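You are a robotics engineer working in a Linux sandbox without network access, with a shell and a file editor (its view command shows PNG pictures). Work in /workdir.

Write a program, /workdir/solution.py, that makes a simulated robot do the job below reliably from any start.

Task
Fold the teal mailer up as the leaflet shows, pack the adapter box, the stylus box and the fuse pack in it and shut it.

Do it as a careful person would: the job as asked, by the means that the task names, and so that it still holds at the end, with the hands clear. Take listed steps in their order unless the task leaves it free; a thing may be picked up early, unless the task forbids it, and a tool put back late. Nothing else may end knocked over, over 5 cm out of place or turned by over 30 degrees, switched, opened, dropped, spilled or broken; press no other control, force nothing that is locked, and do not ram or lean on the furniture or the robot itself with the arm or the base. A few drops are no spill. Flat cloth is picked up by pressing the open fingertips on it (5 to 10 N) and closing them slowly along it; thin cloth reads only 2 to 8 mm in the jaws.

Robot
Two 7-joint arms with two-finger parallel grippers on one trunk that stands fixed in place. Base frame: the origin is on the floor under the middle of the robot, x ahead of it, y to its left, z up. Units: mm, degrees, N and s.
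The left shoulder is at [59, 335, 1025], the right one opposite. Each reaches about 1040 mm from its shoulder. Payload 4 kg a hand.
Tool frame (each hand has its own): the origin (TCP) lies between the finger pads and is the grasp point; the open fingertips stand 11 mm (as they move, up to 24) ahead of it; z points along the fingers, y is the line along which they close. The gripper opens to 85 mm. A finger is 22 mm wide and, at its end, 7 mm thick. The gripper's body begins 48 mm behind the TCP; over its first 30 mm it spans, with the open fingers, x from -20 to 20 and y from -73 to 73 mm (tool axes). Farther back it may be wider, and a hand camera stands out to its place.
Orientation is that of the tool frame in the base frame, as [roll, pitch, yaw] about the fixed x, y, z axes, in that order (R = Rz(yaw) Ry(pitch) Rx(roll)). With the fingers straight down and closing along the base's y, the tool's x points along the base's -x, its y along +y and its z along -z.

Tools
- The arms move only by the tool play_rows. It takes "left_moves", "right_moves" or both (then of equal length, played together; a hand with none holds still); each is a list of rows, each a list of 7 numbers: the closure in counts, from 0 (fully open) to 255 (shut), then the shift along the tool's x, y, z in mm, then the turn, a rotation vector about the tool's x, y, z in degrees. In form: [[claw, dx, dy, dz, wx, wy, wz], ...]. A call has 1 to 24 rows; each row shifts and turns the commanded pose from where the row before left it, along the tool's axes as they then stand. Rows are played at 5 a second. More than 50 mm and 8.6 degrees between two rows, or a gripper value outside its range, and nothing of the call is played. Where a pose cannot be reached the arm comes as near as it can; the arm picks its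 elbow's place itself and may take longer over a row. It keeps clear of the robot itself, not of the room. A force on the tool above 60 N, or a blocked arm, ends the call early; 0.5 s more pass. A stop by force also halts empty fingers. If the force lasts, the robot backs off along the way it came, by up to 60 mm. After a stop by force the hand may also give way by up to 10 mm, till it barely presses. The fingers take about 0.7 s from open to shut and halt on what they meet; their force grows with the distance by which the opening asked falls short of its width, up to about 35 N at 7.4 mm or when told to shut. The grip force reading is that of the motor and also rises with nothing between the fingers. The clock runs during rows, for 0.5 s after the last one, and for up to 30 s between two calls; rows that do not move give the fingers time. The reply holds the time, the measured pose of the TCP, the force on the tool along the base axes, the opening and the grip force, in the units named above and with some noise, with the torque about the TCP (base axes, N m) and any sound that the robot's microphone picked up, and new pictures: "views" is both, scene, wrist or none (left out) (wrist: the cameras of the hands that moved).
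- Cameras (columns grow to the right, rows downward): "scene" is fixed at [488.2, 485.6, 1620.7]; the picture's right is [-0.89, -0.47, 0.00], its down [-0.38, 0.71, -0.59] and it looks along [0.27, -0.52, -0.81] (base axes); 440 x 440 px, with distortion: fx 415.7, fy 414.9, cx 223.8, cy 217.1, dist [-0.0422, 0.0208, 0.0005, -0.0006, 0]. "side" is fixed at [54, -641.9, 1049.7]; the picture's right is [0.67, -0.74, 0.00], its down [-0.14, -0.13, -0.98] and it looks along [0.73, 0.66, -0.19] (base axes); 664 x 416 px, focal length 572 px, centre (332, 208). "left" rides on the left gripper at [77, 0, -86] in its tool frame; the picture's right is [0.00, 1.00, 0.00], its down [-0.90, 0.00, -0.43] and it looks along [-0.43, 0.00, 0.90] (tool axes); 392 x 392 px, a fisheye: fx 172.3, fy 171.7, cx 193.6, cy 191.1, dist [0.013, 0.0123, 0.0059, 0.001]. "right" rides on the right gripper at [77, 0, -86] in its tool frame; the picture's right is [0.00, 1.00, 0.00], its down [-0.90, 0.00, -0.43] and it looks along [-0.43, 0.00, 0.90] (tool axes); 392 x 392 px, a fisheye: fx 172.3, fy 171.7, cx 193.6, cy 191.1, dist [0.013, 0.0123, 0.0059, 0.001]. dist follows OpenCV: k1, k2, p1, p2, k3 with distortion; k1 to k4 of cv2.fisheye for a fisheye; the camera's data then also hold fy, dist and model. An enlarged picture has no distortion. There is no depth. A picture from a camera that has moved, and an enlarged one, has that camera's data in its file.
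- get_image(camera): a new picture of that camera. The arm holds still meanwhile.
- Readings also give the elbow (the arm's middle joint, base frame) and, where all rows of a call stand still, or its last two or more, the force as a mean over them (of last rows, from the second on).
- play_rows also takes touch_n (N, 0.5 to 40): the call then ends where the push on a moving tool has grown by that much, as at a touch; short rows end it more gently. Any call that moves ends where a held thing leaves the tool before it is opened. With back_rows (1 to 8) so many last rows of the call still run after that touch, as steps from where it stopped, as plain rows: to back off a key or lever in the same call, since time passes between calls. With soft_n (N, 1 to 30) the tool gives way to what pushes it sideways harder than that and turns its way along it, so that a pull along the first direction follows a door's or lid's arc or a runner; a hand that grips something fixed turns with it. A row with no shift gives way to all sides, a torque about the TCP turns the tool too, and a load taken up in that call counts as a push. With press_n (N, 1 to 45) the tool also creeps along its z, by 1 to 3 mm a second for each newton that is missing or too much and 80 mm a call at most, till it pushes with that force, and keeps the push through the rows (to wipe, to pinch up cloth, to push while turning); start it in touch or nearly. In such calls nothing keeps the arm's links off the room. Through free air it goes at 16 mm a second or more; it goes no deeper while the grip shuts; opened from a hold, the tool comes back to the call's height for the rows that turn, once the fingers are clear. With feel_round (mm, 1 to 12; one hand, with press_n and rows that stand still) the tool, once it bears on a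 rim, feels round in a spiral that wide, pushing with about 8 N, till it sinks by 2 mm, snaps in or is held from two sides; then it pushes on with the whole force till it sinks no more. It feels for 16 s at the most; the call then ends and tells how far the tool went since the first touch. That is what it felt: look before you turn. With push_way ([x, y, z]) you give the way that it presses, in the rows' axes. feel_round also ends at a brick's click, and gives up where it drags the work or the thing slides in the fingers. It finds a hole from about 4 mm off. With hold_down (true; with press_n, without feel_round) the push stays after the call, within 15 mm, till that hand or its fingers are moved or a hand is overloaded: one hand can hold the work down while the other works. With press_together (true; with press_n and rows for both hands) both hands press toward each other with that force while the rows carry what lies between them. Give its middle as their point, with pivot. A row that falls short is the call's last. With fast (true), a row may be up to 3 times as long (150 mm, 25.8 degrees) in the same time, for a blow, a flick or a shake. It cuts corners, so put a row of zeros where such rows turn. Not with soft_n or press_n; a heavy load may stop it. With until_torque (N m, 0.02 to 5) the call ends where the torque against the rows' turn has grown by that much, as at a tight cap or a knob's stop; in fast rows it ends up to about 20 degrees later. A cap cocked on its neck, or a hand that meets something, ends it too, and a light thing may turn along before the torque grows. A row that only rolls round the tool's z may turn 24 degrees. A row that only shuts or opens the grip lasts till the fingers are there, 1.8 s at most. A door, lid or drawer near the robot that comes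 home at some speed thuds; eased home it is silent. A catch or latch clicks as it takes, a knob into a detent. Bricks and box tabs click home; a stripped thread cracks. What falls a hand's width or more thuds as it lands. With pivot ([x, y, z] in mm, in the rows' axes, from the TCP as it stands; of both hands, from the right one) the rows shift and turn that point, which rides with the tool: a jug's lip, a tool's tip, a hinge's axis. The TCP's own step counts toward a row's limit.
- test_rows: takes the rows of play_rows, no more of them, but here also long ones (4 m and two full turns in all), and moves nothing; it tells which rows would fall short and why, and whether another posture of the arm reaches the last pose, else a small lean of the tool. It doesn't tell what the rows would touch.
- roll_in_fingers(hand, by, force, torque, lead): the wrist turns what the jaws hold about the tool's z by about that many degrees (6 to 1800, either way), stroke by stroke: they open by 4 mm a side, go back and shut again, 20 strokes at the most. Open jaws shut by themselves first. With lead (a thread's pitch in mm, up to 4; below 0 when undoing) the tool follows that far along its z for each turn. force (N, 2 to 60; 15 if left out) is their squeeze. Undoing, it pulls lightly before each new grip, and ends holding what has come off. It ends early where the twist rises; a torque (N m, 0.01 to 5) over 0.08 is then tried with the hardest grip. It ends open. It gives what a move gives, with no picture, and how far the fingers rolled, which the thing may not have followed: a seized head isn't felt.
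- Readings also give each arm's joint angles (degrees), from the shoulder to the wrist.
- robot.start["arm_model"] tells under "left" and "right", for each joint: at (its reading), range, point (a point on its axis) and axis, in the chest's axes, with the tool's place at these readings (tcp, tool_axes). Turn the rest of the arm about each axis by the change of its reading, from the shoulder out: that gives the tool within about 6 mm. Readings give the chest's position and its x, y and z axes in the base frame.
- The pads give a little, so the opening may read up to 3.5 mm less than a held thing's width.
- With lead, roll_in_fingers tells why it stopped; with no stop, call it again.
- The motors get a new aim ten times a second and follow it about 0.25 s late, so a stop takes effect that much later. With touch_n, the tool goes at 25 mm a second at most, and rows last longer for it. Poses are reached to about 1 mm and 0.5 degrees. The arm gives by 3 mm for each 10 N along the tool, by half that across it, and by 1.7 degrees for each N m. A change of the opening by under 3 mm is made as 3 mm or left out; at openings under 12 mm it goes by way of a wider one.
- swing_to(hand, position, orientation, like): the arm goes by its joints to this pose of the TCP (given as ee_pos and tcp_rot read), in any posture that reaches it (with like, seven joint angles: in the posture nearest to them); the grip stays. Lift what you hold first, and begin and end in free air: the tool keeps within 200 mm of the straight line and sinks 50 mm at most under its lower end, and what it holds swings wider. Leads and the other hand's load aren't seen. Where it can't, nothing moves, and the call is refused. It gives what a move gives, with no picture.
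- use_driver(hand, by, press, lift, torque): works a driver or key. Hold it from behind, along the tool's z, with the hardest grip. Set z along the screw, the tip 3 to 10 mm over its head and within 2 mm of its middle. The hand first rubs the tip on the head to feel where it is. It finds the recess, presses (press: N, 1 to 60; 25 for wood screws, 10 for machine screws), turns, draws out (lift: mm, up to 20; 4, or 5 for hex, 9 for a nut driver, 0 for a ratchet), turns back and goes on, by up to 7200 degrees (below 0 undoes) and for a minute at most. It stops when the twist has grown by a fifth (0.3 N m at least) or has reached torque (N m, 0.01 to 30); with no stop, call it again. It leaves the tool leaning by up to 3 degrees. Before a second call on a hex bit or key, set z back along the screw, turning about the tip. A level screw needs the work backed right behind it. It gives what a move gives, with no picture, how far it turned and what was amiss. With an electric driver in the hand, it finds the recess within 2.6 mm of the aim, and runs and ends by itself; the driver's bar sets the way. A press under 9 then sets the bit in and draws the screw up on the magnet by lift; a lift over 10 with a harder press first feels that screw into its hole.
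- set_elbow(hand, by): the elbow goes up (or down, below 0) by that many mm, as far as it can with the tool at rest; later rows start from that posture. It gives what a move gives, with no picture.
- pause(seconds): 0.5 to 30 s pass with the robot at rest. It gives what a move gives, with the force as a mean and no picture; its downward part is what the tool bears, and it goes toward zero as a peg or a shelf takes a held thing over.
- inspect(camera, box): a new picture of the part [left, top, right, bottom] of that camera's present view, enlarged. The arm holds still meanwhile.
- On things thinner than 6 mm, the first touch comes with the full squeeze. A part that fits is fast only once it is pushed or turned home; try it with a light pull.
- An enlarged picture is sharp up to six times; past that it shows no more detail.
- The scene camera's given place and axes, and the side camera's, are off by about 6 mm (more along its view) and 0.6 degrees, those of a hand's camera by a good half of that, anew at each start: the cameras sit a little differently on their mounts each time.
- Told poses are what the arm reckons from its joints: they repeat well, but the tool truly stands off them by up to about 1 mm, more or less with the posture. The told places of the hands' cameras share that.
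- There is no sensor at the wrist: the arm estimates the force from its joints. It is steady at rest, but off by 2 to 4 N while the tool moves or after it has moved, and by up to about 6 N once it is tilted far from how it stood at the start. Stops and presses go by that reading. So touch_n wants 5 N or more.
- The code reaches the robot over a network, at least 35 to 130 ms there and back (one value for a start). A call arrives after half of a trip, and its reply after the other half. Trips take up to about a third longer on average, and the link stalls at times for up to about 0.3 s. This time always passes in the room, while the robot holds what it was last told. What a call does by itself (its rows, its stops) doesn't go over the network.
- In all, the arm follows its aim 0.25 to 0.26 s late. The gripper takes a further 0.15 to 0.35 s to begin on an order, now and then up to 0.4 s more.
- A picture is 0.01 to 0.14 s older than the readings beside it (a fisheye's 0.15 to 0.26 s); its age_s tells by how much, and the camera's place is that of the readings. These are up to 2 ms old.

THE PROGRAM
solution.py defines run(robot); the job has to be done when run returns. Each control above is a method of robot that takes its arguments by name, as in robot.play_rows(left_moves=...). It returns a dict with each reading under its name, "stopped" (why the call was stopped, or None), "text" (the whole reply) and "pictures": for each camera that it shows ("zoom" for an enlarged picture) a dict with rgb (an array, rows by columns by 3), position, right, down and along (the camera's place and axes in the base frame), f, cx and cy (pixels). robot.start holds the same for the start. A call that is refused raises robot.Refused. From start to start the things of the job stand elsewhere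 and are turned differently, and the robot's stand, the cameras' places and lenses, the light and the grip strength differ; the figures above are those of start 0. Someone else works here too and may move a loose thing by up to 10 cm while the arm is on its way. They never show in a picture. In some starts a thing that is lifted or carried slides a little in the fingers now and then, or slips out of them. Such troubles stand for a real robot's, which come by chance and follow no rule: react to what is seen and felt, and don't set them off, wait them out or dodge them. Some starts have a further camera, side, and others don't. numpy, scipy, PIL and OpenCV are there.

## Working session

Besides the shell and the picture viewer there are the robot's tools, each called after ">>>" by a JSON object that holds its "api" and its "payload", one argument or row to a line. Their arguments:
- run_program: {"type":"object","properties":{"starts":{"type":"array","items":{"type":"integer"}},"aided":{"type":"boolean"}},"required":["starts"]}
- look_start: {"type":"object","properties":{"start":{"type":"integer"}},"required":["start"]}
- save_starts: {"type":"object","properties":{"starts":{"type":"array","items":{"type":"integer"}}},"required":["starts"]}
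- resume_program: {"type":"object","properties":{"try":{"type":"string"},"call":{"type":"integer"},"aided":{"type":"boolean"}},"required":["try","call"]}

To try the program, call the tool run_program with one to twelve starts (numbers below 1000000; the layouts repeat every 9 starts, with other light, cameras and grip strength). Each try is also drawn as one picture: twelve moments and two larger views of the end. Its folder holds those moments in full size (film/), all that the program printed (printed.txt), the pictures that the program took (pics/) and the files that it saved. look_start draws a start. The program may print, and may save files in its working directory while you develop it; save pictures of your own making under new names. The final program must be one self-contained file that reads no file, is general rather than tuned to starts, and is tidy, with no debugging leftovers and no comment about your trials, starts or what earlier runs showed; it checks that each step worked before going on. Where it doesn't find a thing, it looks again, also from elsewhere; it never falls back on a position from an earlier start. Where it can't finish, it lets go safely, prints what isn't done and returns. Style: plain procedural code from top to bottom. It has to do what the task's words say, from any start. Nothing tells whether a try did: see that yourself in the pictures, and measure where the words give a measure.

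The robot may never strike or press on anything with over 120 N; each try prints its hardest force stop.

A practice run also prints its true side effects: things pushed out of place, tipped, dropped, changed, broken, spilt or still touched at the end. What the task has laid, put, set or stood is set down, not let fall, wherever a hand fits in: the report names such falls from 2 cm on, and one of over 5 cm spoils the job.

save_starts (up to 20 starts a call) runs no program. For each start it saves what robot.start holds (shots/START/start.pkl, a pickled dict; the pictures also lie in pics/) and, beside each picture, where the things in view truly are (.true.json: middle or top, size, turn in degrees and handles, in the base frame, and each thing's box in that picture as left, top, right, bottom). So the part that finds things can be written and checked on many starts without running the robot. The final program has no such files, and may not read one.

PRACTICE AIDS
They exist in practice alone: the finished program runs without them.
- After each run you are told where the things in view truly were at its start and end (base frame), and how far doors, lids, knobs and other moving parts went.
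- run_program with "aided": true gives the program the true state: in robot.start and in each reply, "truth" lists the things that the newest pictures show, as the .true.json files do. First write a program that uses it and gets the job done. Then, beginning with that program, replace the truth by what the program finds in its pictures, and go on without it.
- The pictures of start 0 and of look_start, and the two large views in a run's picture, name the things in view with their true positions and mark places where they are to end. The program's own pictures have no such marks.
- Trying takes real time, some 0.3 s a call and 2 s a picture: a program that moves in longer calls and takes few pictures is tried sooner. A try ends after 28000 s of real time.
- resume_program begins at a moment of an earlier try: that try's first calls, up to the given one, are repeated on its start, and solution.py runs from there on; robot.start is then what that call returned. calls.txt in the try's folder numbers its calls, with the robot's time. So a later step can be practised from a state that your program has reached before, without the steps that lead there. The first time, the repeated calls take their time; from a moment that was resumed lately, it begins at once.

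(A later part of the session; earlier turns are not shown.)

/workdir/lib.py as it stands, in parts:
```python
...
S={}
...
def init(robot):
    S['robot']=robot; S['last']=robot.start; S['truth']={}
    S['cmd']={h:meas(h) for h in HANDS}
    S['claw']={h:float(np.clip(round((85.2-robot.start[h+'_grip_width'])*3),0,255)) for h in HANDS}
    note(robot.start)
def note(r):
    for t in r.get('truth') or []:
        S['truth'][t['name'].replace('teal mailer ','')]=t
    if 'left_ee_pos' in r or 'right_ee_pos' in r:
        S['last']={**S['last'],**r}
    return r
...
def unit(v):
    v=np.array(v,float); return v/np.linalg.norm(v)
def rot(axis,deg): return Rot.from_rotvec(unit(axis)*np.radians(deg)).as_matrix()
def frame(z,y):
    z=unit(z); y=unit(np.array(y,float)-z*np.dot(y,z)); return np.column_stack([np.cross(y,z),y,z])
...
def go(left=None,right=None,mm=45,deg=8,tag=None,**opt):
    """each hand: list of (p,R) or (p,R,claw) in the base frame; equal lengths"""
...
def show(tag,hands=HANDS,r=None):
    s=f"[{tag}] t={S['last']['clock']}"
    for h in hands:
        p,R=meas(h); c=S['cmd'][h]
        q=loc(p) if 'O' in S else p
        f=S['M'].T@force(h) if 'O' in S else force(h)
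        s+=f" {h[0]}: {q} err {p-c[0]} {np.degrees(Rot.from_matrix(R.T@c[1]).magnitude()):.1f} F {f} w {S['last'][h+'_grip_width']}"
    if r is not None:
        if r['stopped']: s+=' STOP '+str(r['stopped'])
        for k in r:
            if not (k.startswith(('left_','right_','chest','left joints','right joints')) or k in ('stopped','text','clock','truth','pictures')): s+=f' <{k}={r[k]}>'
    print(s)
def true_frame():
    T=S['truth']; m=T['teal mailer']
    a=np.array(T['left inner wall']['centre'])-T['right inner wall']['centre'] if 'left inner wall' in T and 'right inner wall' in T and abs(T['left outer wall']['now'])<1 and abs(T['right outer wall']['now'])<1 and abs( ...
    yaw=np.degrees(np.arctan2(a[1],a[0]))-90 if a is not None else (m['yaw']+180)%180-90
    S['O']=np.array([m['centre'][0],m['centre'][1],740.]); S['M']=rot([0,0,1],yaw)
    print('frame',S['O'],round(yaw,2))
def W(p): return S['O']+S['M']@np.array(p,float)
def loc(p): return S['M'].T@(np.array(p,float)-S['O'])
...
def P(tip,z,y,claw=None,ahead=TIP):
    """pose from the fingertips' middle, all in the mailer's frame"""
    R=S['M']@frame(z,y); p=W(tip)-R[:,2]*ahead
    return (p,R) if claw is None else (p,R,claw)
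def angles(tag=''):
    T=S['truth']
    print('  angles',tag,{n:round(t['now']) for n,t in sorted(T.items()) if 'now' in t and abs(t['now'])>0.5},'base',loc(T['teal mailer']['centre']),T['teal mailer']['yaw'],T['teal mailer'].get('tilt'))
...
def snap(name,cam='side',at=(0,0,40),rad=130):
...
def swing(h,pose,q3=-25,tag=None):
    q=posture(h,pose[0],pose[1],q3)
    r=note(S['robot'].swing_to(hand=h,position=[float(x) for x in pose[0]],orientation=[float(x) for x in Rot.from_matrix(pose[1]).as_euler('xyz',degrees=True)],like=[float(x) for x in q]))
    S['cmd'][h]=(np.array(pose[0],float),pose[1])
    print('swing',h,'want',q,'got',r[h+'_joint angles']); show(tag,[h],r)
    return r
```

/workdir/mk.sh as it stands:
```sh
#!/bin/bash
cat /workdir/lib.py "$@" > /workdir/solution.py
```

>>> {"api": "run_program", "payload": {
  "starts": [4],
  "aided": true
}}

```text
start 4: the program ran to its end; ended at 34 s after 22 calls; force stops 0; side effects: post box is still touched; picture: runs/007_start4/film.png
truly, at the start (base frame, mm): teal mailer middle [612.0, 42.0, 741.0], turned -80.0 degrees; adapter box middle [686.0, 264.0, 748.0], turned -105.0 degrees; teal mailer inside top [616.0, 43.0, 743.0], turned -80.0 degrees; stylus box middle [774.0, 272.0, 748.0], turned -94.0 degrees; fuse pack middle [736.0, -339.0, 748.0], turned -124.0 degrees; teal mailer right front ear middle [550.0, -82.0, 741.0], turned to -0.0 degrees (shut 90.0, open 0.0); teal mailer right wall top middle [639.0, -115.0, 741.0], turned to -0.0 degrees (shut 90.0, open 0.0); teal mailer left inner wall middle [579.0, 233.0, 741.0], turned to -0.0 degrees (shut 90.0, open 0.0); teal mailer right outer wall middle [633.0, -81.0, 741.0], turned to -0.0 degrees (shut 90.0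, open 0.0); teal mailer left front ear middle [512.0, 139.0, 741.0], turned to -0.0 degrees (shut 90.0, open 0.0); teal mailer right inner wall middle [645.0, -149.0, 741.0], turned to -0.0 degrees (shut 90.0, open 0.0); teal mailer left wall top middle [585.0, 200.0, 741.0], turned to -0.0 degrees (shut 90.0, open 0.0); teal mailer left outer wall middle [591.0, 166.0, 741.0], turned to -0.0 degrees (shut 90.0, open 0.0); teal mailer front wall middle [530.0, 28.0, 741.0], turned to 0.0 degrees (shut 90.0, open 0.0); teal mailer right back ear middle [711.0, -55.0, 741.0], turned to 0.0 degrees (shut 90.0, open 0.0); teal mailer left back ear middle [673.0, 167.0, 741.0], turned to 0.0 degrees (shut 90.0, open 0.0)
truly, at the end (base frame, mm): teal mailer middle [612.0, 43.0, 741.0], turned -80.0 degrees; adapter box middle [686.0, 264.0, 748.0], turned -105.0 degrees; teal mailer inside top [616.0, 43.0, 743.0], turned -80.0 degrees; stylus box middle [774.0, 272.0, 748.0], turned -94.0 degrees; fuse pack middle [736.0, -339.0, 748.0], turned -124.0 degrees; teal mailer right outer wall middle [634.0, -80.0, 741.0], turned to 0.0 degrees (shut 90.0, open 0.0); teal mailer front wall middle [531.0, 29.0, 741.0], turned to 0.0 degrees (shut 90.0, open 0.0); teal mailer left front ear middle [513.0, 140.0, 742.0], turned to -0.0 degrees (shut 90.0, open 0.0); teal mailer right back ear middle [712.0, -54.0, 741.0], turned to 0.0 degrees (shut 90.0, open 0.0); teal mailer right front ear middle [551.0, -82.0, 742.0], turned to 0.0 degrees (shut 90.0, open 0.0); teal mailer right wall top middle [639.0, -115.0, 742.0], turned to -0.0 degrees (shut 90.0, open 0.0); teal mailer back wall middle [694.0, 57.0, 741.0], turned to 0.0 degrees (shut 90.0, open 0.0); teal mailer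 right inner wall middle [645.0, -148.0, 742.0], turned to -0.0 degrees (shut 90.0, open 0.0); teal mailer left outer wall middle [591.0, 166.0, 741.0], turned to -0.0 degrees (shut 90.0, open 0.0); teal mailer right lid wing middle [792.0, -33.0, 742.0], turned to 0.0 degrees (shut 90.0, open 0.0); teal mailer left wall top middle [585.0, 200.0, 741.0], turned to -0.0 degrees (shut 90.0, open 0.0)
truly, parts that move: teal mailer right front ear turns from 90 (shut) to 0 (open) degrees: -0 at the start, -0 to -0 on the way, 0 at the end; teal mailer right wall top turns from 90 (shut) to 0 (open) degrees: -0 at the start, -0 to -0 on the way, -0 at the end; teal mailer left inner wall turns from 90 (shut) to 0 (open) degrees: -0 at the start, -0 to -0 on the way, -0 at the end; teal mailer right outer wall turns from 90 (shut) to 0 (open) degrees: -0 at the start, -0 to -0 on the way, 0 at the end; teal mailer left front ear turns from 90 (shut) to 0 (open) degrees: -0 at the start, -0 to -0 on the way, -0 at the end; teal mailer right inner wall turns from 90 (shut) to 0 (open) degrees: -0 at the start, -0 to -0 on the way, -0 at the end; teal mailer left wall top turns from 90 (shut) to 0 (open) degrees: -0 at the start, -0 to -0 on the way, -0 at the end; teal mailer left outer wall turns from 90 (shut) to 0 (open) degrees: -0 at the start, -0 to -0 on the way, -0 at the end
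frame [612.  42. 740.] 9.8
swing right want [  3.4  52.1 -25.   62.8 -12.4  63.4  86.4] got [3.3, 52.1, -25.3, 62.8, -12.2, 63.4, 86.4]
[None] t=5.4 r: [  0.2 -62.7 170.8] err [ 0.3 -0.3  0.2] 0.1 F [-0.3 -1.7  0.9] w 0.0
swing left want [ 17.8  34.5 -25.   87.7  15.8  61.3  33.7] got [18.5, 34.3, -23.8, 87.7, 15.1, 61.4, 34.3]
[None] t=12.5 l: [-135.6   40.3  173.8] err [-0.7  0.2 -0.2] 0.2 F [-0.6 -0.3 -1. ] w 0.0
[down] t=13.8 l: [-130.2   39.6   44.3] err [-0.1 -0.4  0.3] 0.2 F [-0.6 -0.5 -0.7] w 0.0 r: [ -0.4 -62.1  45.4] err [-0.4  0.1 -0.2] 0.1 F [1.2 0.2 0.7] w 0.0
[hold] t=15.4 r: [  0.  -62.8  28.5] err [ 0.1 -0.5  6.9] 0.2 F [-3.6 -1.7 12.5] w 0.0
[low] t=17.0 l: [-130.3   40.4   24.8] err [-0.4  0.3  0.2] 0.2 F [-0.6  1.1  0.9] w 0.0
[in] t=18.1 l: [-124.2   39.7   24.1] err [-0.2 -0.3 -0.5] 0.2 F [-0.5  1.5 -0.1] w 0.0
[in] t=19.3 l: [-123.6   39.8   24.5] err [-0.6 -0.3 -0.1] 0.2 F [-0.   1.   0.1] w 0.0
[in] t=20.5 l: [-122.4   39.4   24.3] err [-0.3 -0.6 -0.3] 0.2 F [0.6 2.  0.7] w 0.0
[in] t=21.7 l: [-121.6   40.    24.7] err [-0.6 -0.1  0.1] 0.2 F [-0.7  1.5  0.2] w 0.0
[in] t=22.9 l: [-119.8   40.    25. ] err [0.2 0.  0.4] 0.2 F [-0.1  0.7 -0.4] w 0.0
[in] t=24.1 l: [-119.8   40.    25.1] err [-0.8 -0.2  0.5] 0.2 F [ 0.   0.6 -0.3] w 0.0
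  angles  {} base [0.2 1.  1. ] -80.0 0
  angles a {} base [0.2 1.  1. ] -80.0 0
[arc 2] t=25.6 l: [-119.1   39.6   26.9] err [-0.1 -0.5  0.1] 0.2 F [0.1 1.3 0.1] w 0.0
0.0
[arc 4] t=26.7 l: [-119.4   39.7   28.9] err [-0.5 -0.4 -0.1] 0.2 F [-0.8  0.6  0.3] w 0.0
0.0
[arc 6] t=27.9 l: [-118.8   40.1   31.1] err [-0.2  0.1 -0.1] 0.2 F [-1.1  1.2  0.5] w 0.0
0.0
[arc 9] t=29.1 l: [-119.    40.3   34.7] err [-0.8  0.2  0.2] 0.2 F [0.2 0.8 1.2] w 0.0
0.0
[arc 12] t=30.3 l: [-118.2   39.5   37.9] err [-0.5 -0.6  0.2] 0.2 F [0.2 0.6 0.2] w 0.0
0.0
[arc 16] t=31.5 l: [-117.2   39.9   41.7] err [-0.6 -0.2 -0.3] 0.2 F [0.  1.2 0.1] w 0.0
0.0
[arc 20] t=32.6 l: [-115.1   40.4   46.1] err [ 0.   0.4 -0. ] 0.2 F [ 0.4 -0.2  1.5] w 0.0
0.0
[arc 25] t=33.8 l: [-113.4   40.5   51.6] err [-0.3  0.4  0.4] 0.2 F [ 0.2  2.  -0.5] w 0.0
0.0
  angles b {} base [0.2 1.  1. ] -80.0 0
```

```bash
cd /workdir; cat > mont.py <<'E'
import sys,glob,os
from PIL import Image, ImageDraw
d=sys.argv[1] if len(sys.argv)>1 and sys.argv[1]!='-' else sorted(glob.glob('/workdir/runs/*'),key=lambda p:int(os.path.basename(p).split('_')[0]))[-1]
if d.isdigit(): d=glob.glob(f'/workdir/runs/{int(d):03d}_*')[0]
fs=sorted(glob.glob(d+'/s[0-9][0-9]_*.png'))
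if len(sys.argv)>2: fs=eval('fs['+sys.argv[2]+']')
n=len(fs); c=1 if n==1 else 2 if n<=4 else 3 if n<=12 else 4
ims=[Image.open(f) for f in fs]
H=416 if n<=4 else 300 if n<=12 else 250
ims=[i.resize((int(i.width*H/i.height),H),Image.LANCZOS) for i in ims]
Wd=max(i.width for i in ims)
out=Image.new('RGB',(Wd*c,H*((n+c-1)//c)))
for k,(i,f) in enumerate(zip(ims,fs)):
    ImageDraw.Draw(i).text((3,3),os.path.basename(f)[:-4],fill=(255,255,0)); out.paste(i,(k%c*Wd,k//c*H))
out.save('/workdir/v/m.png'); print(d,n)
E
python3 mont.py
```

```text
/workdir/runs/007_start4 2
```

View /workdir/v/m.png

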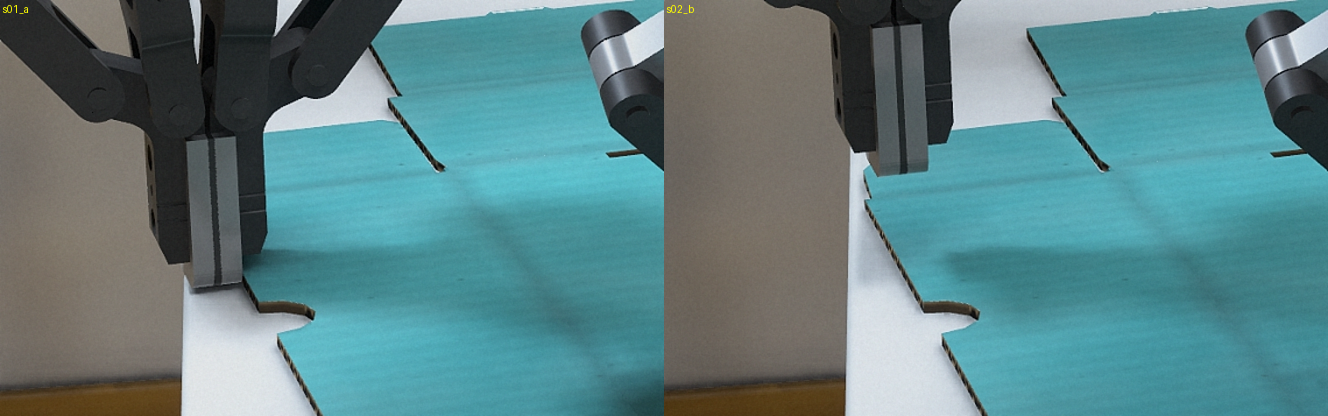

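```bash
cd /workdir; cat >> lib.py <<'E'
import time, copy, base64, os
RESUME=None
class Proxy:
    def __init__(s,r,n0): s.r=r; s.Refused=r.Refused; s.start=r.start; s.n=n0; s.log={}
    def keep(s): s.log[s.n]=copy.deepcopy({k:v for k,v in S.items() if k not in ('robot','last','cams')})
    def __getattr__(s,k):
        f=getattr(s.r,k)
        def g(**a):
            s.keep(); s.n+=1; return f(**a)
        return g
def run(robot):
    t0=time.time()
    px=Proxy(robot,0)
    if RESUME:
        n0,st,start0=pickle.loads(base64.b64decode(RESUME)); px.n=n0
        S.update(st); S['robot']=px; S['last']={**start0,**robot.start}; px.start={**start0,'pictures':{}}; note(robot.start)
    else: init(px)
    try: main(px)
    finally:
        px.keep()
        pickle.dump((px.log,{k:v for k,v in px.start.items() if k!='pictures'}),open('states.pkl','wb'))
        print('calls',px.n,'real',round(time.time()-t0))
def ang(n): return S['truth'][n]['now'] if n in S['truth'] else None
E
sed -i 's/s=f"\[{tag}\] t=/s=f"#{S["robot"].n} [{tag}] t=/' lib.py
cat > mk.py <<'E'
#!/usr/bin/env python3
import sys,pickle,base64,glob
src=open('/workdir/lib.py').read()
args=sys.argv[1:]
for a in args:
    if a.endswith('.py'): src+=open('/workdir/'+a).read()
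    else:
        t,c=a.split(':'); d=glob.glob(f'/workdir/runs/{int(t):03d}_*')[0]
        log,st=pickle.load(open(d+'/states.pkl','rb'))
        src=src.replace('RESUME=None','RESUME='+repr(base64.b64encode(pickle.dumps((int(c),log[int(c)],st)))))
        print(d,c)
open('/workdir/solution.py','w').write(src)
E
chmod +x mk.py; rm mk.sh
cat > e2.py <<'E'
def main(robot):
    true_frame()
    zr=unit([0,0.6,-1]); dn=[0,0,-1]; y=[-1,0,0]
    go(left=S['cmd']['left']+(255,),right=S['cmd']['right']+(255,))
    swing('right',P([0,-50,150],zr,[1,0,0],255))
    swing('left',P([-135,40,150],dn,y,255))
    go(left=P([-130,40,20],dn,y,255),right=P([0,-50,25],zr,[1,0,0],255),tag='down')
    go(right=P([0,-50,-3],zr,[1,0,0]),mm=5,tag='hold')
    go(left=P([-124,40,0.6],dn,y),mm=5,tag='low')
    for u in (-120,-119,-118,-117,-116):
        go(left=[P([u,40,0.6],dn,y)]*3,tag='in')
    angles()
    snap('a',at=(-100,20,20),rad=50)
    for a in (2,4,6,9,12,16,20,25):
        r=61; t=np.radians(a)
        go(left=[P([-116+r*(1-np.cos(t)),40,0.6+r*np.sin(t)],dn,y)]*2,tag=f'arc {a}')
        print(ang('front wall'))
    snap('b',at=(-100,20,20),rad=50)
E
./mk.py e2.py
```

```text
(no output)
```

>>> {"api": "run_program", "payload": {
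  "starts": [4],
  "aided": true
}}

```text
start 4: the program ran to its end; ended at 31 s after 21 calls; force stops 0; side effects: post box is still touched; picture: runs/008_start4/film.png
truly, at the start (base frame, mm): teal mailer middle [612.0, 42.0, 741.0], turned -80.0 degrees; adapter box middle [686.0, 264.0, 748.0], turned -105.0 degrees; teal mailer inside top [616.0, 43.0, 743.0], turned -80.0 degrees; stylus box middle [774.0, 272.0, 748.0], turned -94.0 degrees; fuse pack middle [736.0, -339.0, 748.0], turned -124.0 degrees; teal mailer right front ear middle [550.0, -82.0, 741.0], turned to -0.0 degrees (shut 90.0, open 0.0); teal mailer right wall top middle [639.0, -115.0, 741.0], turned to -0.0 degrees (shut 90.0, open 0.0); teal mailer left inner wall middle [579.0, 233.0, 741.0], turned to -0.0 degrees (shut 90.0, open 0.0); teal mailer right outer wall middle [633.0, -81.0, 741.0], turned to -0.0 degrees (shut 90.0, open 0.0); teal mailer left front ear middle [512.0, 139.0, 741.0], turned to -0.0 degrees (shut 90.0, open 0.0); teal mailer right inner wall middle [645.0, -149.0, 741.0], turned to -0.0 degrees (shut 90.0, open 0.0); teal mailer left wall top middle [585.0, 200.0, 741.0], turned to -0.0 degrees (shut 90.0, open 0.0); teal mailer left outer wall middle [591.0, 166.0, 741.0], turned to -0.0 degrees (shut 90.0, open 0.0); teal mailer front wall middle [530.0, 28.0, 741.0], turned to 0.0 degrees (shut 90.0, open 0.0); teal mailer right back ear middle [711.0, -55.0, 741.0], turned to 0.0 degrees (shut 90.0, open 0.0); teal mailer left back ear middle [673.0, 167.0, 741.0], turned to 0.0 degrees (shut 90.0, open 0.0)
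truly, at the end (base frame, mm): teal mailer middle [612.0, 43.0, 741.0], turned -80.0 degrees; adapter box middle [686.0, 264.0, 748.0], turned -105.0 degrees; teal mailer inside top [616.0, 43.0, 743.0], turned -80.0 degrees; stylus box middle [774.0, 272.0, 748.0], turned -94.0 degrees; fuse pack middle [736.0, -339.0, 748.0], turned -124.0 degrees; teal mailer right outer wall middle [634.0, -80.0, 741.0], turned to 0.0 degrees (shut 90.0, open 0.0); teal mailer front wall middle [531.0, 29.0, 741.0], turned to 0.0 degrees (shut 90.0, open 0.0); teal mailer left front ear middle [513.0, 140.0, 742.0], turned to 0.0 degrees (shut 90.0, open 0.0); teal mailer right back ear middle [712.0, -54.0, 741.0], turned to 0.0 degrees (shut 90.0, open 0.0); teal mailer right front ear middle [551.0, -82.0, 742.0], turned to 0.0 degrees (shut 90.0, open 0.0); teal mailer right wall top middle [640.0, -115.0, 742.0], turned to -0.0 degrees (shut 90.0, open 0.0); teal mailer back wall middle [694.0, 57.0, 741.0], turned to 0.0 degrees (shut 90.0, open 0.0); teal mailer right inner wall middle [645.0, -148.0, 742.0], turned to -0.0 degrees (shut 90.0, open 0.0); teal mailer left outer wall middle [591.0, 166.0, 742.0], turned to 0.1 degrees (shut 90.0, open 0.0); teal mailer left wall top middle [585.0, 200.0, 742.0], turned to -0.0 degrees (shut 90.0, open 0.0); teal mailer right lid wing middle [792.0, -33.0, 741.0], turned to 0.0 degrees (shut 90.0, open 0.0)
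truly, parts that move: teal mailer right front ear turns from 90 (shut) to 0 (open) degrees: -0 at the start, -0 to -0 on the way, 0 at the end; teal mailer right wall top turns from 90 (shut) to 0 (open) degrees: -0 at the start, -0 to -0 on the way, -0 at the end; teal mailer left inner wall turns from 90 (shut) to 0 (open) degrees: -0 at the start, -0 to -0 on the way, -0 at the end; teal mailer right outer wall turns from 90 (shut) to 0 (open) degrees: -0 at the start, -0 to -0 on the way, 0 at the end; teal mailer left front ear turns from 90 (shut) to 0 (open) degrees: -0 at the start, -0 to -0 on the way, 0 at the end; teal mailer right inner wall turns from 90 (shut) to 0 (open) degrees: -0 at the start, -0 to -0 on the way, -0 at the end; teal mailer left wall top turns from 90 (shut) to 0 (open) degrees: -0 at the start, -0 to -0 on the way, -0 at the end; teal mailer left outer wall turns from 90 (shut) to 0 (open) degrees: -0 at the start, -0 to 0.1 on the way, 0.1 at the end
frame [612.  42. 740.] 9.8
swing right want [  3.4  52.1 -25.   62.8 -12.4  63.4  86.4] got [3.3, 52.1, -25.3, 63.0, -12.1, 63.1, 86.2]
#2 [None] t=5.3 r: [  0.  -62.6 169.6] err [ 0.1 -0.3 -1. ] 0.1 F [-1.1 -0.8  0.3] w 0.0
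swing left want [ 17.8  34.5 -25.   87.7  15.8  61.3  33.7] got [17.9, 34.6, -24.7, 87.6, 15.5, 61.5, 34.1]
#3 [None] t=12.4 l: [-135.2   40.   173.4] err [-0.2 -0.  -0.6] 0.2 F [-0.5  1.6 -0.7] w 0.0
#4 [down] t=13.7 l: [-129.9   40.2   43.9] err [ 0.1  0.2 -0.1] 0.2 F [-1.2  0.8 -0.1] w 0.0 r: [  0.  -62.6  46.1] err [ 0.1 -0.3  0.5] 0.1 F [0.5 0.  0.1] w 0.0
#5 [hold] t=15.6 r: [  0.7 -62.2  28.3] err [ 0.7  0.2 10.7] 0.5 F [-4.5 -2.3 17.2] w 0.0
#6 [low] t=17.2 l: [-123.9   39.8   24.7] err [ 0.1 -0.2  0.1] 0.2 F [-0.7  1.6  0.7] w 0.0
#7 [in] t=18.4 l: [-120.1   40.    25.2] err [-0.1  0.   0.6] 0.2 F [ 0.6  1.8 -0.8] w 0.0
#8 [in] t=19.6 l: [-119.6   40.4   25.4] err [-0.6  0.3  0.8] 0.2 F [ 0.9  2.  -0.9] w 0.0
#9 [in] t=20.8 l: [-118.5   39.7   25.8] err [-0.4 -0.4  1.2] 0.2 F [-1.2  1.8  1.9] w 0.0
#10 [in] t=21.9 l: [-117.2   39.4   26.9] err [-0.1 -0.6  2.3] 0.1 F [-0.7  1.2  4.3] w 0.0
#11 [in] t=23.1 l: [-117.1   39.4   26.9] err [-1.  -0.8  2.3] 0.2 F [-1.9  1.8  4.2] w 0.0
  angles  {} base [0.2 1.  1. ] -80.0 0
  angles a {} base [0.2 1.  1. ] -80.0 0
#13 [arc 2] t=24.4 l: [-116.2   39.6   27. ] err [-0.1 -0.5  0.3] 0.2 F [0.  1.2 0.7] w 0.0
0.0
#14 [arc 4] t=25.4 l: [-115.3   39.8   29.3] err [ 0.6 -0.1  0.4] 0.1 F [-0.2  0.   0.9] w 0.0
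0.0
#15 [arc 6] t=26.3 l: [-116.2   39.7   31.6] err [-0.5 -0.4  0.6] 0.2 F [0.3 0.4 1.2] w 0.0
0.0
#16 [arc 9] t=27.3 l: [-115.7   39.5   34.4] err [-0.3 -0.6  0.3] 0.2 F [-1.5  0.8  0.9] w 0.0
0.0
#17 [arc 12] t=28.3 l: [-115.3   40.    37.3] err [-0.6 -0.1  0. ] 0.2 F [-1.5  0.1 -0.1] w 0.0
0.0
#18 [arc 16] t=29.2 l: [-113.4   40.    41.9] err [0.2 0.  0.5] 0.2 F [-1.2  0.2 -0.3] w 0.0
0.0
#19 [arc 20] t=30.2 l: [-112.7   39.8   45.6] err [-0.3 -0.3  0.1] 0.2 F [-1.6  1.5  0.6] w 0.0
0.0
#20 [arc 25] t=31.2 l: [-110.9   40.2   50.5] err [-0.6  0.1  0.1] 0.2 F [-0.   1.5  0.7] w 0.0
0.0
  angles b {} base [0.2 1.  1. ] -80.0 0
calls 21 real 35
```

```bash
cd /workdir; python3 mont.py
```

```text
/workdir/runs/008_start4 2
```

View /workdir/v/m.png

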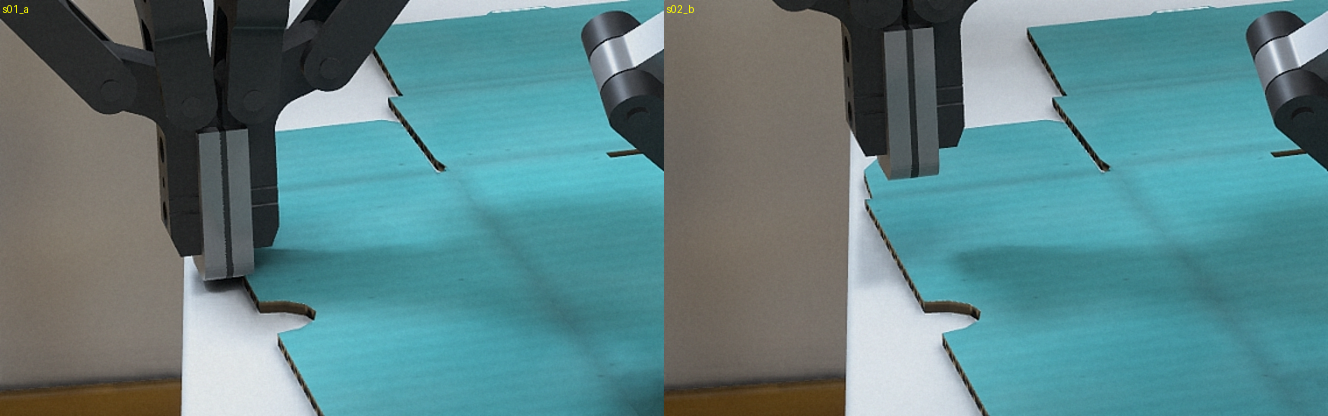

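```bash
cd /workdir; cat > e3.py <<'E'
def PF(pt,z,y,claw,width,side):
    """pose with the tip of the pad face of finger `side` (+1/-1 along tool y) at pt"""
    R=S['M']@frame(z,y); ahead=AH(width); p=W(pt)-R[:,2]*ahead-R[:,1]*side*width/2
    return (p,R,claw)
def AH(w): return 11.0 if w>84 else 24.3
def trial(mk,name,z0=-0.5,us=(-116,-115,-114,-113,-112,-111)):
    go(left=mk([-122,40,25]),tag=name)
    go(left=mk([-120,40,z0]),mm=5,tag='low')
    for u in us:
        go(left=[mk([u,40,z0])]*2,tag='in')
    snap(name+'a',at=(-100,20,20),rad=40)
    for a in (2,4,7,10,15):
        r=61; t=np.radians(a)
        go(left=[mk([us[-1]+r*(1-np.cos(t)),40,z0+r*np.sin(t)])],tag=f'arc {a}')
        print(ang('front wall'))
    snap(name+'b',at=(-100,20,20),rad=40)
    go(left=mk([-130,40,25]))
def main(robot):
    dn=[0,0,-1]
    trial(lambda p:P(np.array(p)-[11,0,0],dn,[0,-1,0],255),'side')
    go(left=P([-100,40,50],dn,[-1,0,0],0))
    trial(lambda p:PF(p,rot([0,1,0],-6)@np.array(dn),[-1,0,0],0,85,1),'pad6')
E
./mk.py e3.py 8:5
```

```text
/workdir/runs/008_start4 5
```

>>> {"api": "resume_program", "payload": {
  "try": "008_start4",
  "call": 5,
  "aided": true
}}

```text
start 4: the program ran to its end; ended at 49 s after 34 calls; force stops 0; side effects: post box is still touched; picture: runs/009_start4/film.png
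truly, at the start (base frame, mm): teal mailer middle [612.0, 42.0, 741.0], turned -80.0 degrees; adapter box middle [686.0, 264.0, 748.0], turned -105.0 degrees; teal mailer inside top [616.0, 43.0, 743.0], turned -80.0 degrees; stylus box middle [774.0, 272.0, 748.0], turned -94.0 degrees; fuse pack middle [736.0, -339.0, 748.0], turned -124.0 degrees; teal mailer right front ear middle [550.0, -82.0, 741.0], turned to -0.0 degrees (shut 90.0, open 0.0); teal mailer right wall top middle [639.0, -115.0, 741.0], turned to -0.0 degrees (shut 90.0, open 0.0); teal mailer left inner wall middle [579.0, 233.0, 741.0], turned to -0.0 degrees (shut 90.0, open 0.0); teal mailer right outer wall middle [633.0, -81.0, 741.0], turned to -0.0 degrees (shut 90.0, open 0.0); teal mailer left front ear middle [512.0, 139.0, 741.0], turned to -0.0 degrees (shut 90.0, open 0.0); teal mailer right inner wall middle [645.0, -149.0, 741.0], turned to -0.0 degrees (shut 90.0, open 0.0); teal mailer left wall top middle [585.0, 200.0, 741.0], turned to -0.0 degrees (shut 90.0, open 0.0); teal mailer left outer wall middle [591.0, 166.0, 741.0], turned to -0.0 degrees (shut 90.0, open 0.0); teal mailer front wall middle [530.0, 28.0, 741.0], turned to 0.0 degrees (shut 90.0, open 0.0); teal mailer right back ear middle [711.0, -55.0, 741.0], turned to 0.0 degrees (shut 90.0, open 0.0); teal mailer left back ear middle [673.0, 167.0, 741.0], turned to 0.0 degrees (shut 90.0, open 0.0)
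truly, at the end (base frame, mm): teal mailer middle [614.0, 43.0, 741.0], turned -81.0 degrees; adapter box middle [686.0, 264.0, 748.0], turned -105.0 degrees; teal mailer inside top [618.0, 44.0, 743.0], turned -81.0 degrees; stylus box middle [774.0, 272.0, 748.0], turned -94.0 degrees; fuse pack middle [736.0, -339.0, 748.0], turned -124.0 degrees; teal mailer front wall middle [533.0, 30.0, 742.0], turned to 0.9 degrees (shut 90.0, open 0.0); teal mailer right outer wall middle [634.0, -80.0, 741.0], turned to 0.0 degrees (shut 90.0, open 0.0); teal mailer left front ear middle [516.0, 141.0, 742.0], turned to 0.0 degrees (shut 90.0, open 0.0); teal mailer right back ear middle [713.0, -55.0, 742.0], turned to 0.0 degrees (shut 90.0, open 0.0); teal mailer right front ear middle [552.0, -81.0, 742.0], turned to 0.0 degrees (shut 90.0, open 0.0); teal mailer right wall top middle [640.0, -114.0, 742.0], turned to -0.0 degrees (shut 90.0, open 0.0); teal mailer back wall middle [696.0, 57.0, 742.0], turned to 0.0 degrees (shut 90.0, open 0.0); teal mailer left outer wall middle [594.0, 167.0, 742.0], turned to 0.1 degrees (shut 90.0, open 0.0); teal mailer right inner wall middle [645.0, -148.0, 742.0], turned to -0.0 degrees (shut 90.0, open 0.0); teal mailer left wall top middle [588.0, 201.0, 742.0], turned to -0.0 degrees (shut 90.0, open 0.0); teal mailer right lid wing middle [793.0, -34.0, 742.0], turned to 0.0 degrees (shut 90.0, open 0.0)
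truly, parts that move: teal mailer right front ear turns from 90 (shut) to 0 (open) degrees: -0 at the start, -0 to -0 on the way, 0 at the end; teal mailer right wall top turns from 90 (shut) to 0 (open) degrees: -0 at the start, -0 to -0 on the way, -0 at the end; teal mailer left inner wall turns from 90 (shut) to 0 (open) degrees: -0 at the start, -0 to -0 on the way, -0 at the end; teal mailer right outer wall turns from 90 (shut) to 0 (open) degrees: -0 at the start, -0 to -0 on the way, 0 at the end; teal mailer left front ear turns from 90 (shut) to 0 (open) degrees: -0 at the start, -0 to -0 on the way, 0 at the end; teal mailer right inner wall turns from 90 (shut) to 0 (open) degrees: -0 at the start, -0 to -0 on the way, -0 at the end; teal mailer left wall top turns from 90 (shut) to 0 (open) degrees: -0 at the start, -0 to -0 on the way, -0 at the end; teal mailer left outer wall turns from 90 (shut) to 0 (open) degrees: -0 at the start, -0 to 0.1 on the way, 0.1 at the end
  0.8] w 0.0
#8 [in] t=21.4 l: [-127.5   40.1   24.2] err [-0.5  0.   0.7] 0.2 F [-3.1  1.   1.5] w 0.0
#9 [in] t=22.4 l: [-127.    39.9   24.2] err [-0.9 -0.3  0.7] 0.2 F [-4.3  1.8  1.3] w 0.0
#10 [in] t=23.4 l: [-126.1   39.6   24.1] err [-1.  -0.5  0.6] 0.2 F [-4.1  1.1  1.1] w 0.0
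#11 [in] t=24.3 l: [-124.2   39.7   24.1] err [-0.1 -0.3  0.6] 0.2 F [-4.2  2.   2.7] w 0.0
#12 [in] t=25.3 l: [-124.2   39.7   24.1] err [-1.1 -0.5  0.6] 0.2 F [-4.1  1.9  2.6] w 0.0
#13 [in] t=26.3 l: [-124.    39.8   24.1] err [-2.  -0.5  0.6] 0.1 F [-6.5  2.8  3.5] w 0.0
  angles sidea {} base [1.2 0.8 1. ] -80.0 0
#16 [arc 2] t=27.4 l: [-123.    40.3   24.7] err [-1.1  0.1 -0.9] 0.2 F [-5.8  2.6  0.2] w 0.0
0.3
#17 [arc 4] t=28.2 l: [-122.6   40.4   28. ] err [-0.8  0.2  0.2] 0.2 F [-4.1  2.8 -0.5] w 0.0
2.5
#18 [arc 7] t=29.1 l: [-121.4   40.    31.4] err [0.2 0.1 0.5] 0.2 F [-0.8  0.1 -0.2] w 0.0
0.9
#19 [arc 10] t=29.9 l: [-121.4   40.7   34.2] err [-0.5  0.6  0.1] 0.2 F [-1.1  1.9  0.7] w 0.0
0.9
#20 [arc 15] t=30.7 l: [-120.2   40.1   40. ] err [-0.3  0.   0.7] 0.2 F [-0.9  1.2  0.6] w 0.0
0.9
  angles sideb {'front wall': 1} base [2.1 0.6 1. ] -81.0 0
#24 [pad6] t=35.6 l: [-80.7  39.2  42. ] err [ 0.3 -0.7  1.6] 0.3 F [-0.8  0.6  2.2] w 85.1
#25 [low] t=37.4 l: [-78.9  40.3  15.9] err [-0.1  0.3  1. ] 0.3 F [-0.9 -0.1  3.7] w 85.1
#26 [in] t=38.4 l: [-75.6  39.8  15.3] err [-0.7 -0.4  0.4] 0.5 F [-2.4 -0.9  3.6] w 85.1
#27 [in] t=39.4 l: [-73.8  39.9  15.8] err [ 0.1 -0.   0.9] 0.3 F [-1.   0.9  4. ] w 85.1
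#28 [in] t=40.4 l: [-73.6  40.1  15.7] err [-0.8 -0.   0.8] 0.4 F [-2.2 -0.   3.8] w 85.1
#29 [in] t=41.3 l: [-72.4  40.1  15.6] err [-0.6  0.   0.7] 0.4 F [-2.5  1.   4.2] w 85.1
#30 [in] t=42.3 l: [-70.8  39.9  15.8] err [ 0.1 -0.   0.9] 0.5 F [-1.7 -0.7  4.5] w 85.1
#31 [in] t=43.3 l: [-69.9  39.9  15.5] err [-0.  -0.1  0.6] 0.4 F [-1.8  0.5  5.1] w 85.1
  angles pad6a {'front wall': 1} base [2.1 0.6 1. ] -81.0 0
#33 [arc 2] t=44.4 l: [-70.3  40.2  16.7] err [-0.5  0.1 -0.3] 0.3 F [0.4 0.7 1.5] w 85.1
0.9
#34 [arc 4] t=45.2 l: [-69.9  39.8  19.6] err [-0.2 -0.2  0.5] 0.2 F [1.2 0.4 0.7] w 85.1
0.9
#35 [arc 7] t=45.9 l: [-68.9  40.5  22.9] err [0.4 0.6 0.6] 0.2 F [-1.   0.4 -1.4] w 85.1
0.9
#36 [arc 10] t=46.7 l: [-68.3  39.8  26.2] err [ 0.7 -0.1  0.7] 0.2 F [-1.3  0.3 -2.6] w 85.1
0.9
#37 [arc 15] t=47.5 l: [-67.8  40.5  30.5] err [-0.1  0.5 -0.2] 0.2 F [ 0.1  0.3 -0.4] w 85.1
0.9
  angles pad6b {'front wall': 1} base [2.1 0.6 1. ] -81.0 0
calls 39 real 43
```

```bash
cd /workdir; python3 mont.py
```

```text
/workdir/runs/009_start4 4
```

View /workdir/v/m.png

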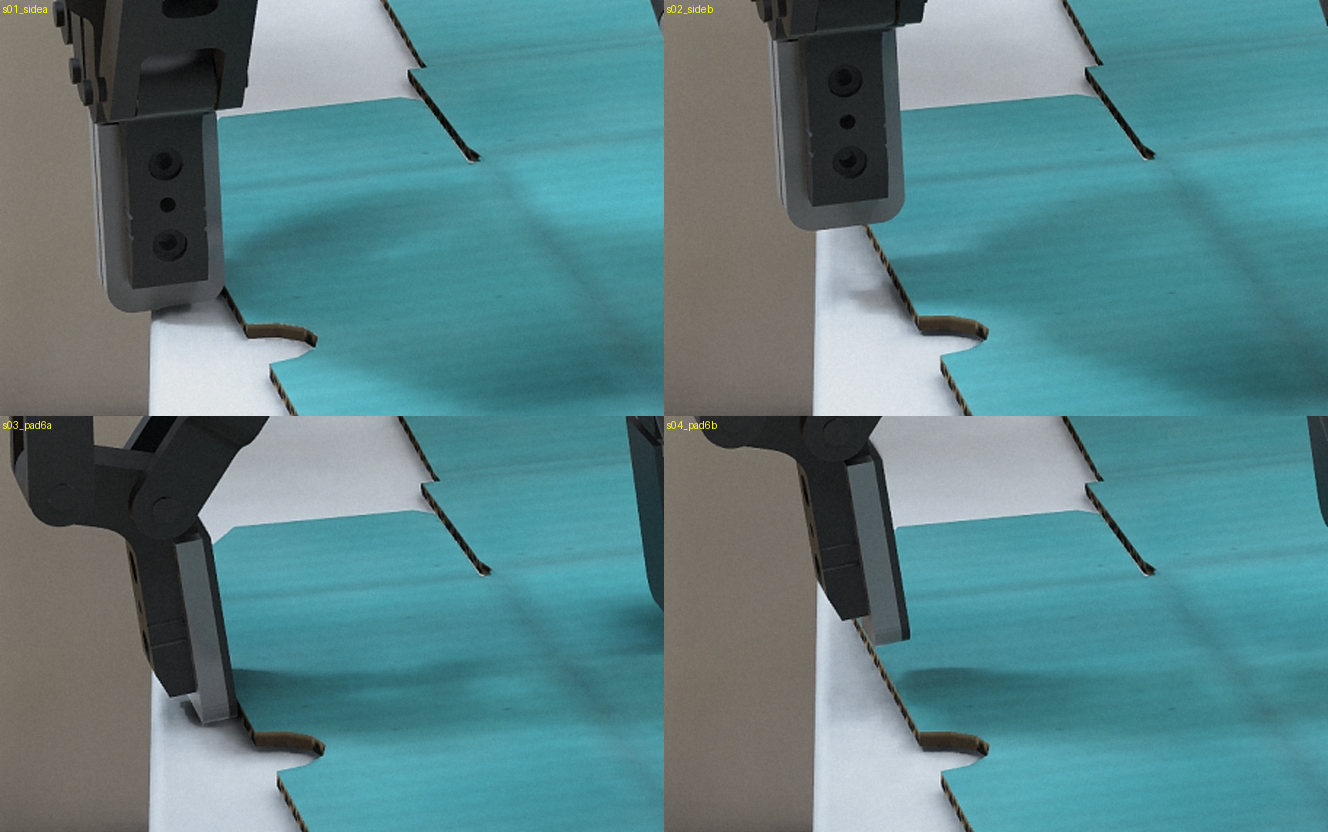

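```bash
cd /workdir; python3 - <<'E'
s=open('/workdir/lib.py').read()
s+='''
def AH(w): return 11.0 if w>84 else 24.3
def PF(pt,z,y,claw,width,side):
    """pose with the tip of the pad face of finger `side` (+1/-1 along tool y) at pt"""
    R=S['M']@frame(z,y); ahead=AH(width); p=W(pt)-R[:,2]*ahead-R[:,1]*side*width/2
    return (p,R,claw)
def base(): 
    m=S['truth']['teal mailer']; return f"{loc(m['centre'])} {m['yaw']} {m.get('tilt')}"
'''
s=s.replace("    print(s)\ndef true_frame","    if 'watch' in S and 'O' in S: s+=' | '+' '.join(f'{ang(n)}' for n in S['watch'])+' | '+base()\n    print(s)\ndef true_frame")
open('/workdir/lib.py','w').write(s)
E
cat > e3.py <<'E'
def trial(mk,name,z0=0,us=(-116,-114,-112,-111,-110,-109),arc=(2,4,7,10,15,20,30)):
    go(left=mk([-122,40,25]),tag=name)
    go(left=mk([-120,40,z0]),mm=5,tag='low')
    for u in us:
        go(left=[mk([u,40,z0])],tag='in')
    snap(name+'a',at=(-100,20,20),rad=40)
    for a in arc:
        r=61; t=np.radians(a)
        go(left=[mk([us[-1]+r*(1-np.cos(t)),40,z0+r*np.sin(t)])],tag=f'arc {a}',mm=2)
    snap(name+'b',at=(-100,20,20),rad=40)
    go(left=mk([-130,40,45]),tag='away')
def main(robot):
    S['watch']=['front wall']
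    dn=[0,0,-1]
    go(left=P([-120,40,50],dn,[-1,0,0],0))
    zr=unit([-0.5,0.6,-1])
    go(right=P([30,30,25],zr,[1,0,0],255),tag='down')
    go(right=P([30,30,-5],zr,[1,0,0]),mm=5,tag='hold')
    trial(lambda p:PF(p,rot([0,1,0],-4)@np.array(dn),[-1,0,0],0,85,1),'pad4')
E
./mk.py e3.py 8:4
```

```text
/workdir/runs/008_start4 4
```

>>> {"api": "resume_program", "payload": {
  "try": "008_start4",
  "call": 4,
  "aided": true
}}

```text
start 4: the program ran to its end; ended at 36 s after 22 calls; force stops 0; side effects: none; picture: runs/010_start4/film.png
truly, at the start (base frame, mm): teal mailer middle [612.0, 42.0, 741.0], turned -80.0 degrees; adapter box middle [686.0, 264.0, 748.0], turned -105.0 degrees; teal mailer inside top [616.0, 43.0, 743.0], turned -80.0 degrees; stylus box middle [774.0, 272.0, 748.0], turned -94.0 degrees; fuse pack middle [736.0, -339.0, 748.0], turned -124.0 degrees; teal mailer right front ear middle [550.0, -82.0, 741.0], turned to -0.0 degrees (shut 90.0, open 0.0); teal mailer right wall top middle [639.0, -115.0, 741.0], turned to -0.0 degrees (shut 90.0, open 0.0); teal mailer left inner wall middle [579.0, 233.0, 741.0], turned to -0.0 degrees (shut 90.0, open 0.0); teal mailer right outer wall middle [633.0, -81.0, 741.0], turned to -0.0 degrees (shut 90.0, open 0.0); teal mailer left front ear middle [512.0, 139.0, 741.0], turned to -0.0 degrees (shut 90.0, open 0.0); teal mailer right inner wall middle [645.0, -149.0, 741.0], turned to -0.0 degrees (shut 90.0, open 0.0); teal mailer left wall top middle [585.0, 200.0, 741.0], turned to -0.0 degrees (shut 90.0, open 0.0); teal mailer left outer wall middle [591.0, 166.0, 741.0], turned to -0.0 degrees (shut 90.0, open 0.0); teal mailer front wall middle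 [530.0, 28.0, 741.0], turned to 0.0 degrees (shut 90.0, open 0.0); teal mailer right back ear middle [711.0, -55.0, 741.0], turned to 0.0 degrees (shut 90.0, open 0.0); teal mailer left back ear middle [673.0, 167.0, 741.0], turned to 0.0 degrees (shut 90.0, open 0.0)
truly, at the end (base frame, mm): teal mailer middle [617.0, 43.0, 742.0], turned -81.0 degrees; adapter box middle [686.0, 264.0, 748.0], turned -105.0 degrees; teal mailer inside top [620.0, 43.0, 743.0], turned -81.0 degrees; stylus box middle [774.0, 272.0, 748.0], turned -94.0 degrees; fuse pack middle [736.0, -339.0, 748.0], turned -124.0 degrees; teal mailer front wall middle [535.0, 29.0, 742.0], turned to -0.0 degrees (shut 90.0, open 0.0); teal mailer back wall middle [699.0, 56.0, 741.0], turned to 0.0 degrees (shut 90.0, open 0.0); teal mailer left front ear middle [518.0, 140.0, 742.0], turned to 0.0 degrees (shut 90.0, open 0.0); teal mailer right outer wall middle [637.0, -81.0, 742.0], turned to 0.0 degrees (shut 90.0, open 0.0); teal mailer right back ear middle [715.0, -55.0, 742.0], turned to 0.0 degrees (shut 90.0, open 0.0); teal mailer left back ear middle [679.0, 167.0, 741.0], turned to 0.0 degrees (shut 90.0, open 0.0); teal mailer left outer wall middle [596.0, 166.0, 742.0], turned to 0.0 degrees (shut 90.0, open 0.0); teal mailer lid middle [779.0, 70.0, 742.0], turned to 0.0 degrees (shut 90.0, open 0.0); teal mailer right front ear middle [555.0, -82.0, 742.0], turned to 0.0 degrees (shut 90.0, open 0.0); teal mailer left wall top middle [590.0, 200.0, 742.0], turned to -0.0 degrees (shut 90.0, open 0.0); teal mailer right wall top middle [643.0, -115.0, 742.0], turned to -0.0 degrees (shut 90.0, open 0.0)
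truly, parts that move: teal mailer right front ear turns from 90 (shut) to 0 (open) degrees: -0 at the start, -0 to -0 on the way, 0 at the end; teal mailer right wall top turns from 90 (shut) to 0 (open) degrees: -0 at the start, -0 to -0 on the way, -0 at the end; teal mailer left inner wall turns from 90 (shut) to 0 (open) degrees: -0 at the start, -0 to -0 on the way, -0 at the end; teal mailer right outer wall turns from 90 (shut) to 0 (open) degrees: -0 at the start, -0 to -0 on the way, 0 at the end; teal mailer left front ear turns from 90 (shut) to 0 (open) degrees: -0 at the start, -0 to -0 on the way, 0 at the end; teal mailer right inner wall turns from 90 (shut) to 0 (open) degrees: -0 at the start, -0 to -0 on the way, -0 at the end; teal mailer left wall top turns from 90 (shut) to 0 (open) degrees: -0 at the start, -0 to -0 on the way, -0 at the end; teal mailer left outer wall turns from 90 (shut) to 0 (open) degrees: -0 at the start, -0 to -0 on the way, 0 at the end
hand out of reach, approached as far as the arm canrow 1 (row 1: joint 4 at its end (1 is at the shoulder); short by 3.0 mm and 1.0 degrees)'] [[18.4, 88.0, -21.9, 3.9, -11.3, 100.3, 82.0]]
#7 [hold] t=18.2 r: [27.1 -1.2 42.5] err [0. 0. 0.] 0.0 F [-0.2  0.6  0.6] w 0.0 <right hand out of reach, approached as far as the arm can=row 1 (row 1: joint 4 at its end (1 is at the shoulder); short by 3.0 mm and 1.0 degrees)> | 0.0 | [0. 0. 1.] -80.0 0
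#8 [pad4] t=19.4 l: [-79.8  39.7  38.7] err [ 0.6 -0.2 -0.2] 0.1 F [-1.4  0.5  0.1] w 85.1 | 0.0 | [0. 0. 1.] -80.0 0
#9 [low] t=21.2 l: [-78.5  40.2  14.4] err [-0.2  0.1  0.5] 0.1 F [-1.7  1.3  0.4] w 85.1 | 0.0 | [0. 0. 1.] -80.0 0
#10 [in] t=22.1 l: [-75.   40.4  14.2] err [-0.7  0.2  0.3] 0.1 F [-2.3  0.3 -1.4] w 85.1 | 0.0 | [0. 0. 1.] -80.0 0
#11 [in] t=22.9 l: [-72.7  39.9  14.4] err [-0.3 -0.2  0.5] 0.1 F [-1.7  0.7  1.5] w 85.1 | 0.0 | [0. 0. 1.] -80.0 0
#12 [in] t=23.6 l: [-70.2  39.7  14.5] err [ 0.3 -0.2  0.6] 0.0 F [-1.5  0.8  0. ] w 85.1 | -0.0 | [ 2.  -0.3  2. ] -80.0 0
#13 [in] t=24.4 l: [-69.4  40.   14.4] err [-0.  -0.   0.5] 0.1 F [-2.5  0.9 -0.7] w 85.1 | -0.0 | [2.1 0.6 1. ] -80.0 0
#14 [in] t=25.2 l: [-68.4  40.6  14.8] err [-0.1  0.6  0.9] 0.0 F [-2.3  1.3  0.2] w 85.1 | -0.0 | [3.1 0.5 1. ] -81.0 0
#15 [in] t=26.0 l: [-68.1  39.6  14.5] err [-0.6 -0.5  0.6] 0.1 F [-0.3  1.6  0.6] w 85.1 | -0.0 | [4.1 0.3 2. ] -80.0 0
  angles pad4a {} base [4.1 0.3 2. ] -80.0 0
#18 [arc 2] t=27.4 l: [-67.4  40.   15.5] err [-0.  -0.1 -0.6] 0.1 F [-2.   0.9  0.7] w 85.1 | -0.0 | [5.1 0.1 2. ] -81.0 0
#19 [arc 4] t=28.4 l: [-67.5  40.3  18.1] err [-0.3  0.2 -0.1] 0.1 F [ 0.2  1.5 -0.1] w 85.1 | -0.0 | [5.1 0.1 2. ] -81.0 0
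#20 [arc 7] t=29.3 l: [-67.3  39.5  21.4] err [-0.3 -0.5  0. ] 0.1 F [1.4 1.3 0. ] w 85.1 | -0.0 | [5.1 0.1 2. ] -81.0 0
#21 [arc 10] t=30.3 l: [-66.8  39.8  24.9] err [-0.3 -0.3  0.4] 0.1 F [-0.5  1.2 -0.5] w 85.1 | -0.0 | [5.1 0.1 2. ] -81.0 0
#22 [arc 15] t=31.5 l: [-65.8  40.   30.4] err [-0.5 -0.1  0.7] 0.1 F [-0.6  2.  -0.6] w 85.1 | -0.0 | [5.1 0.1 2. ] -81.0 0
#23 [arc 20] t=32.7 l: [-63.4  40.4  35.5] err [0.2 0.4 0.7] 0.1 F [-0.6  0.3  1.3] w 85.1 | -0.0 | [5.1 0.1 2. ] -81.0 0
#24 [arc 30] t=34.5 l: [-58.9  39.7  44.3] err [ 0.3 -0.2 -0.1] 0.1 F [-1.6  2.6  0.6] w 85.1 | -0.0 | [5.1 0.1 2. ] -81.0 0
  angles pad4b {} base [5.1 0.1 2. ] -81.0 0
#26 [away] t=35.8 l: [-88.5  39.5  58.9] err [-0.  -0.5 -0. ] 0.1 F [-1.4  1.7  0.6] w 85.1 | -0.0 | [5.1 0.1 2. ] -81.0 0
calls 26 real 24
```

```bash
cd /workdir; python3 mont.py
```

```text
/workdir/runs/010_start4 2
```

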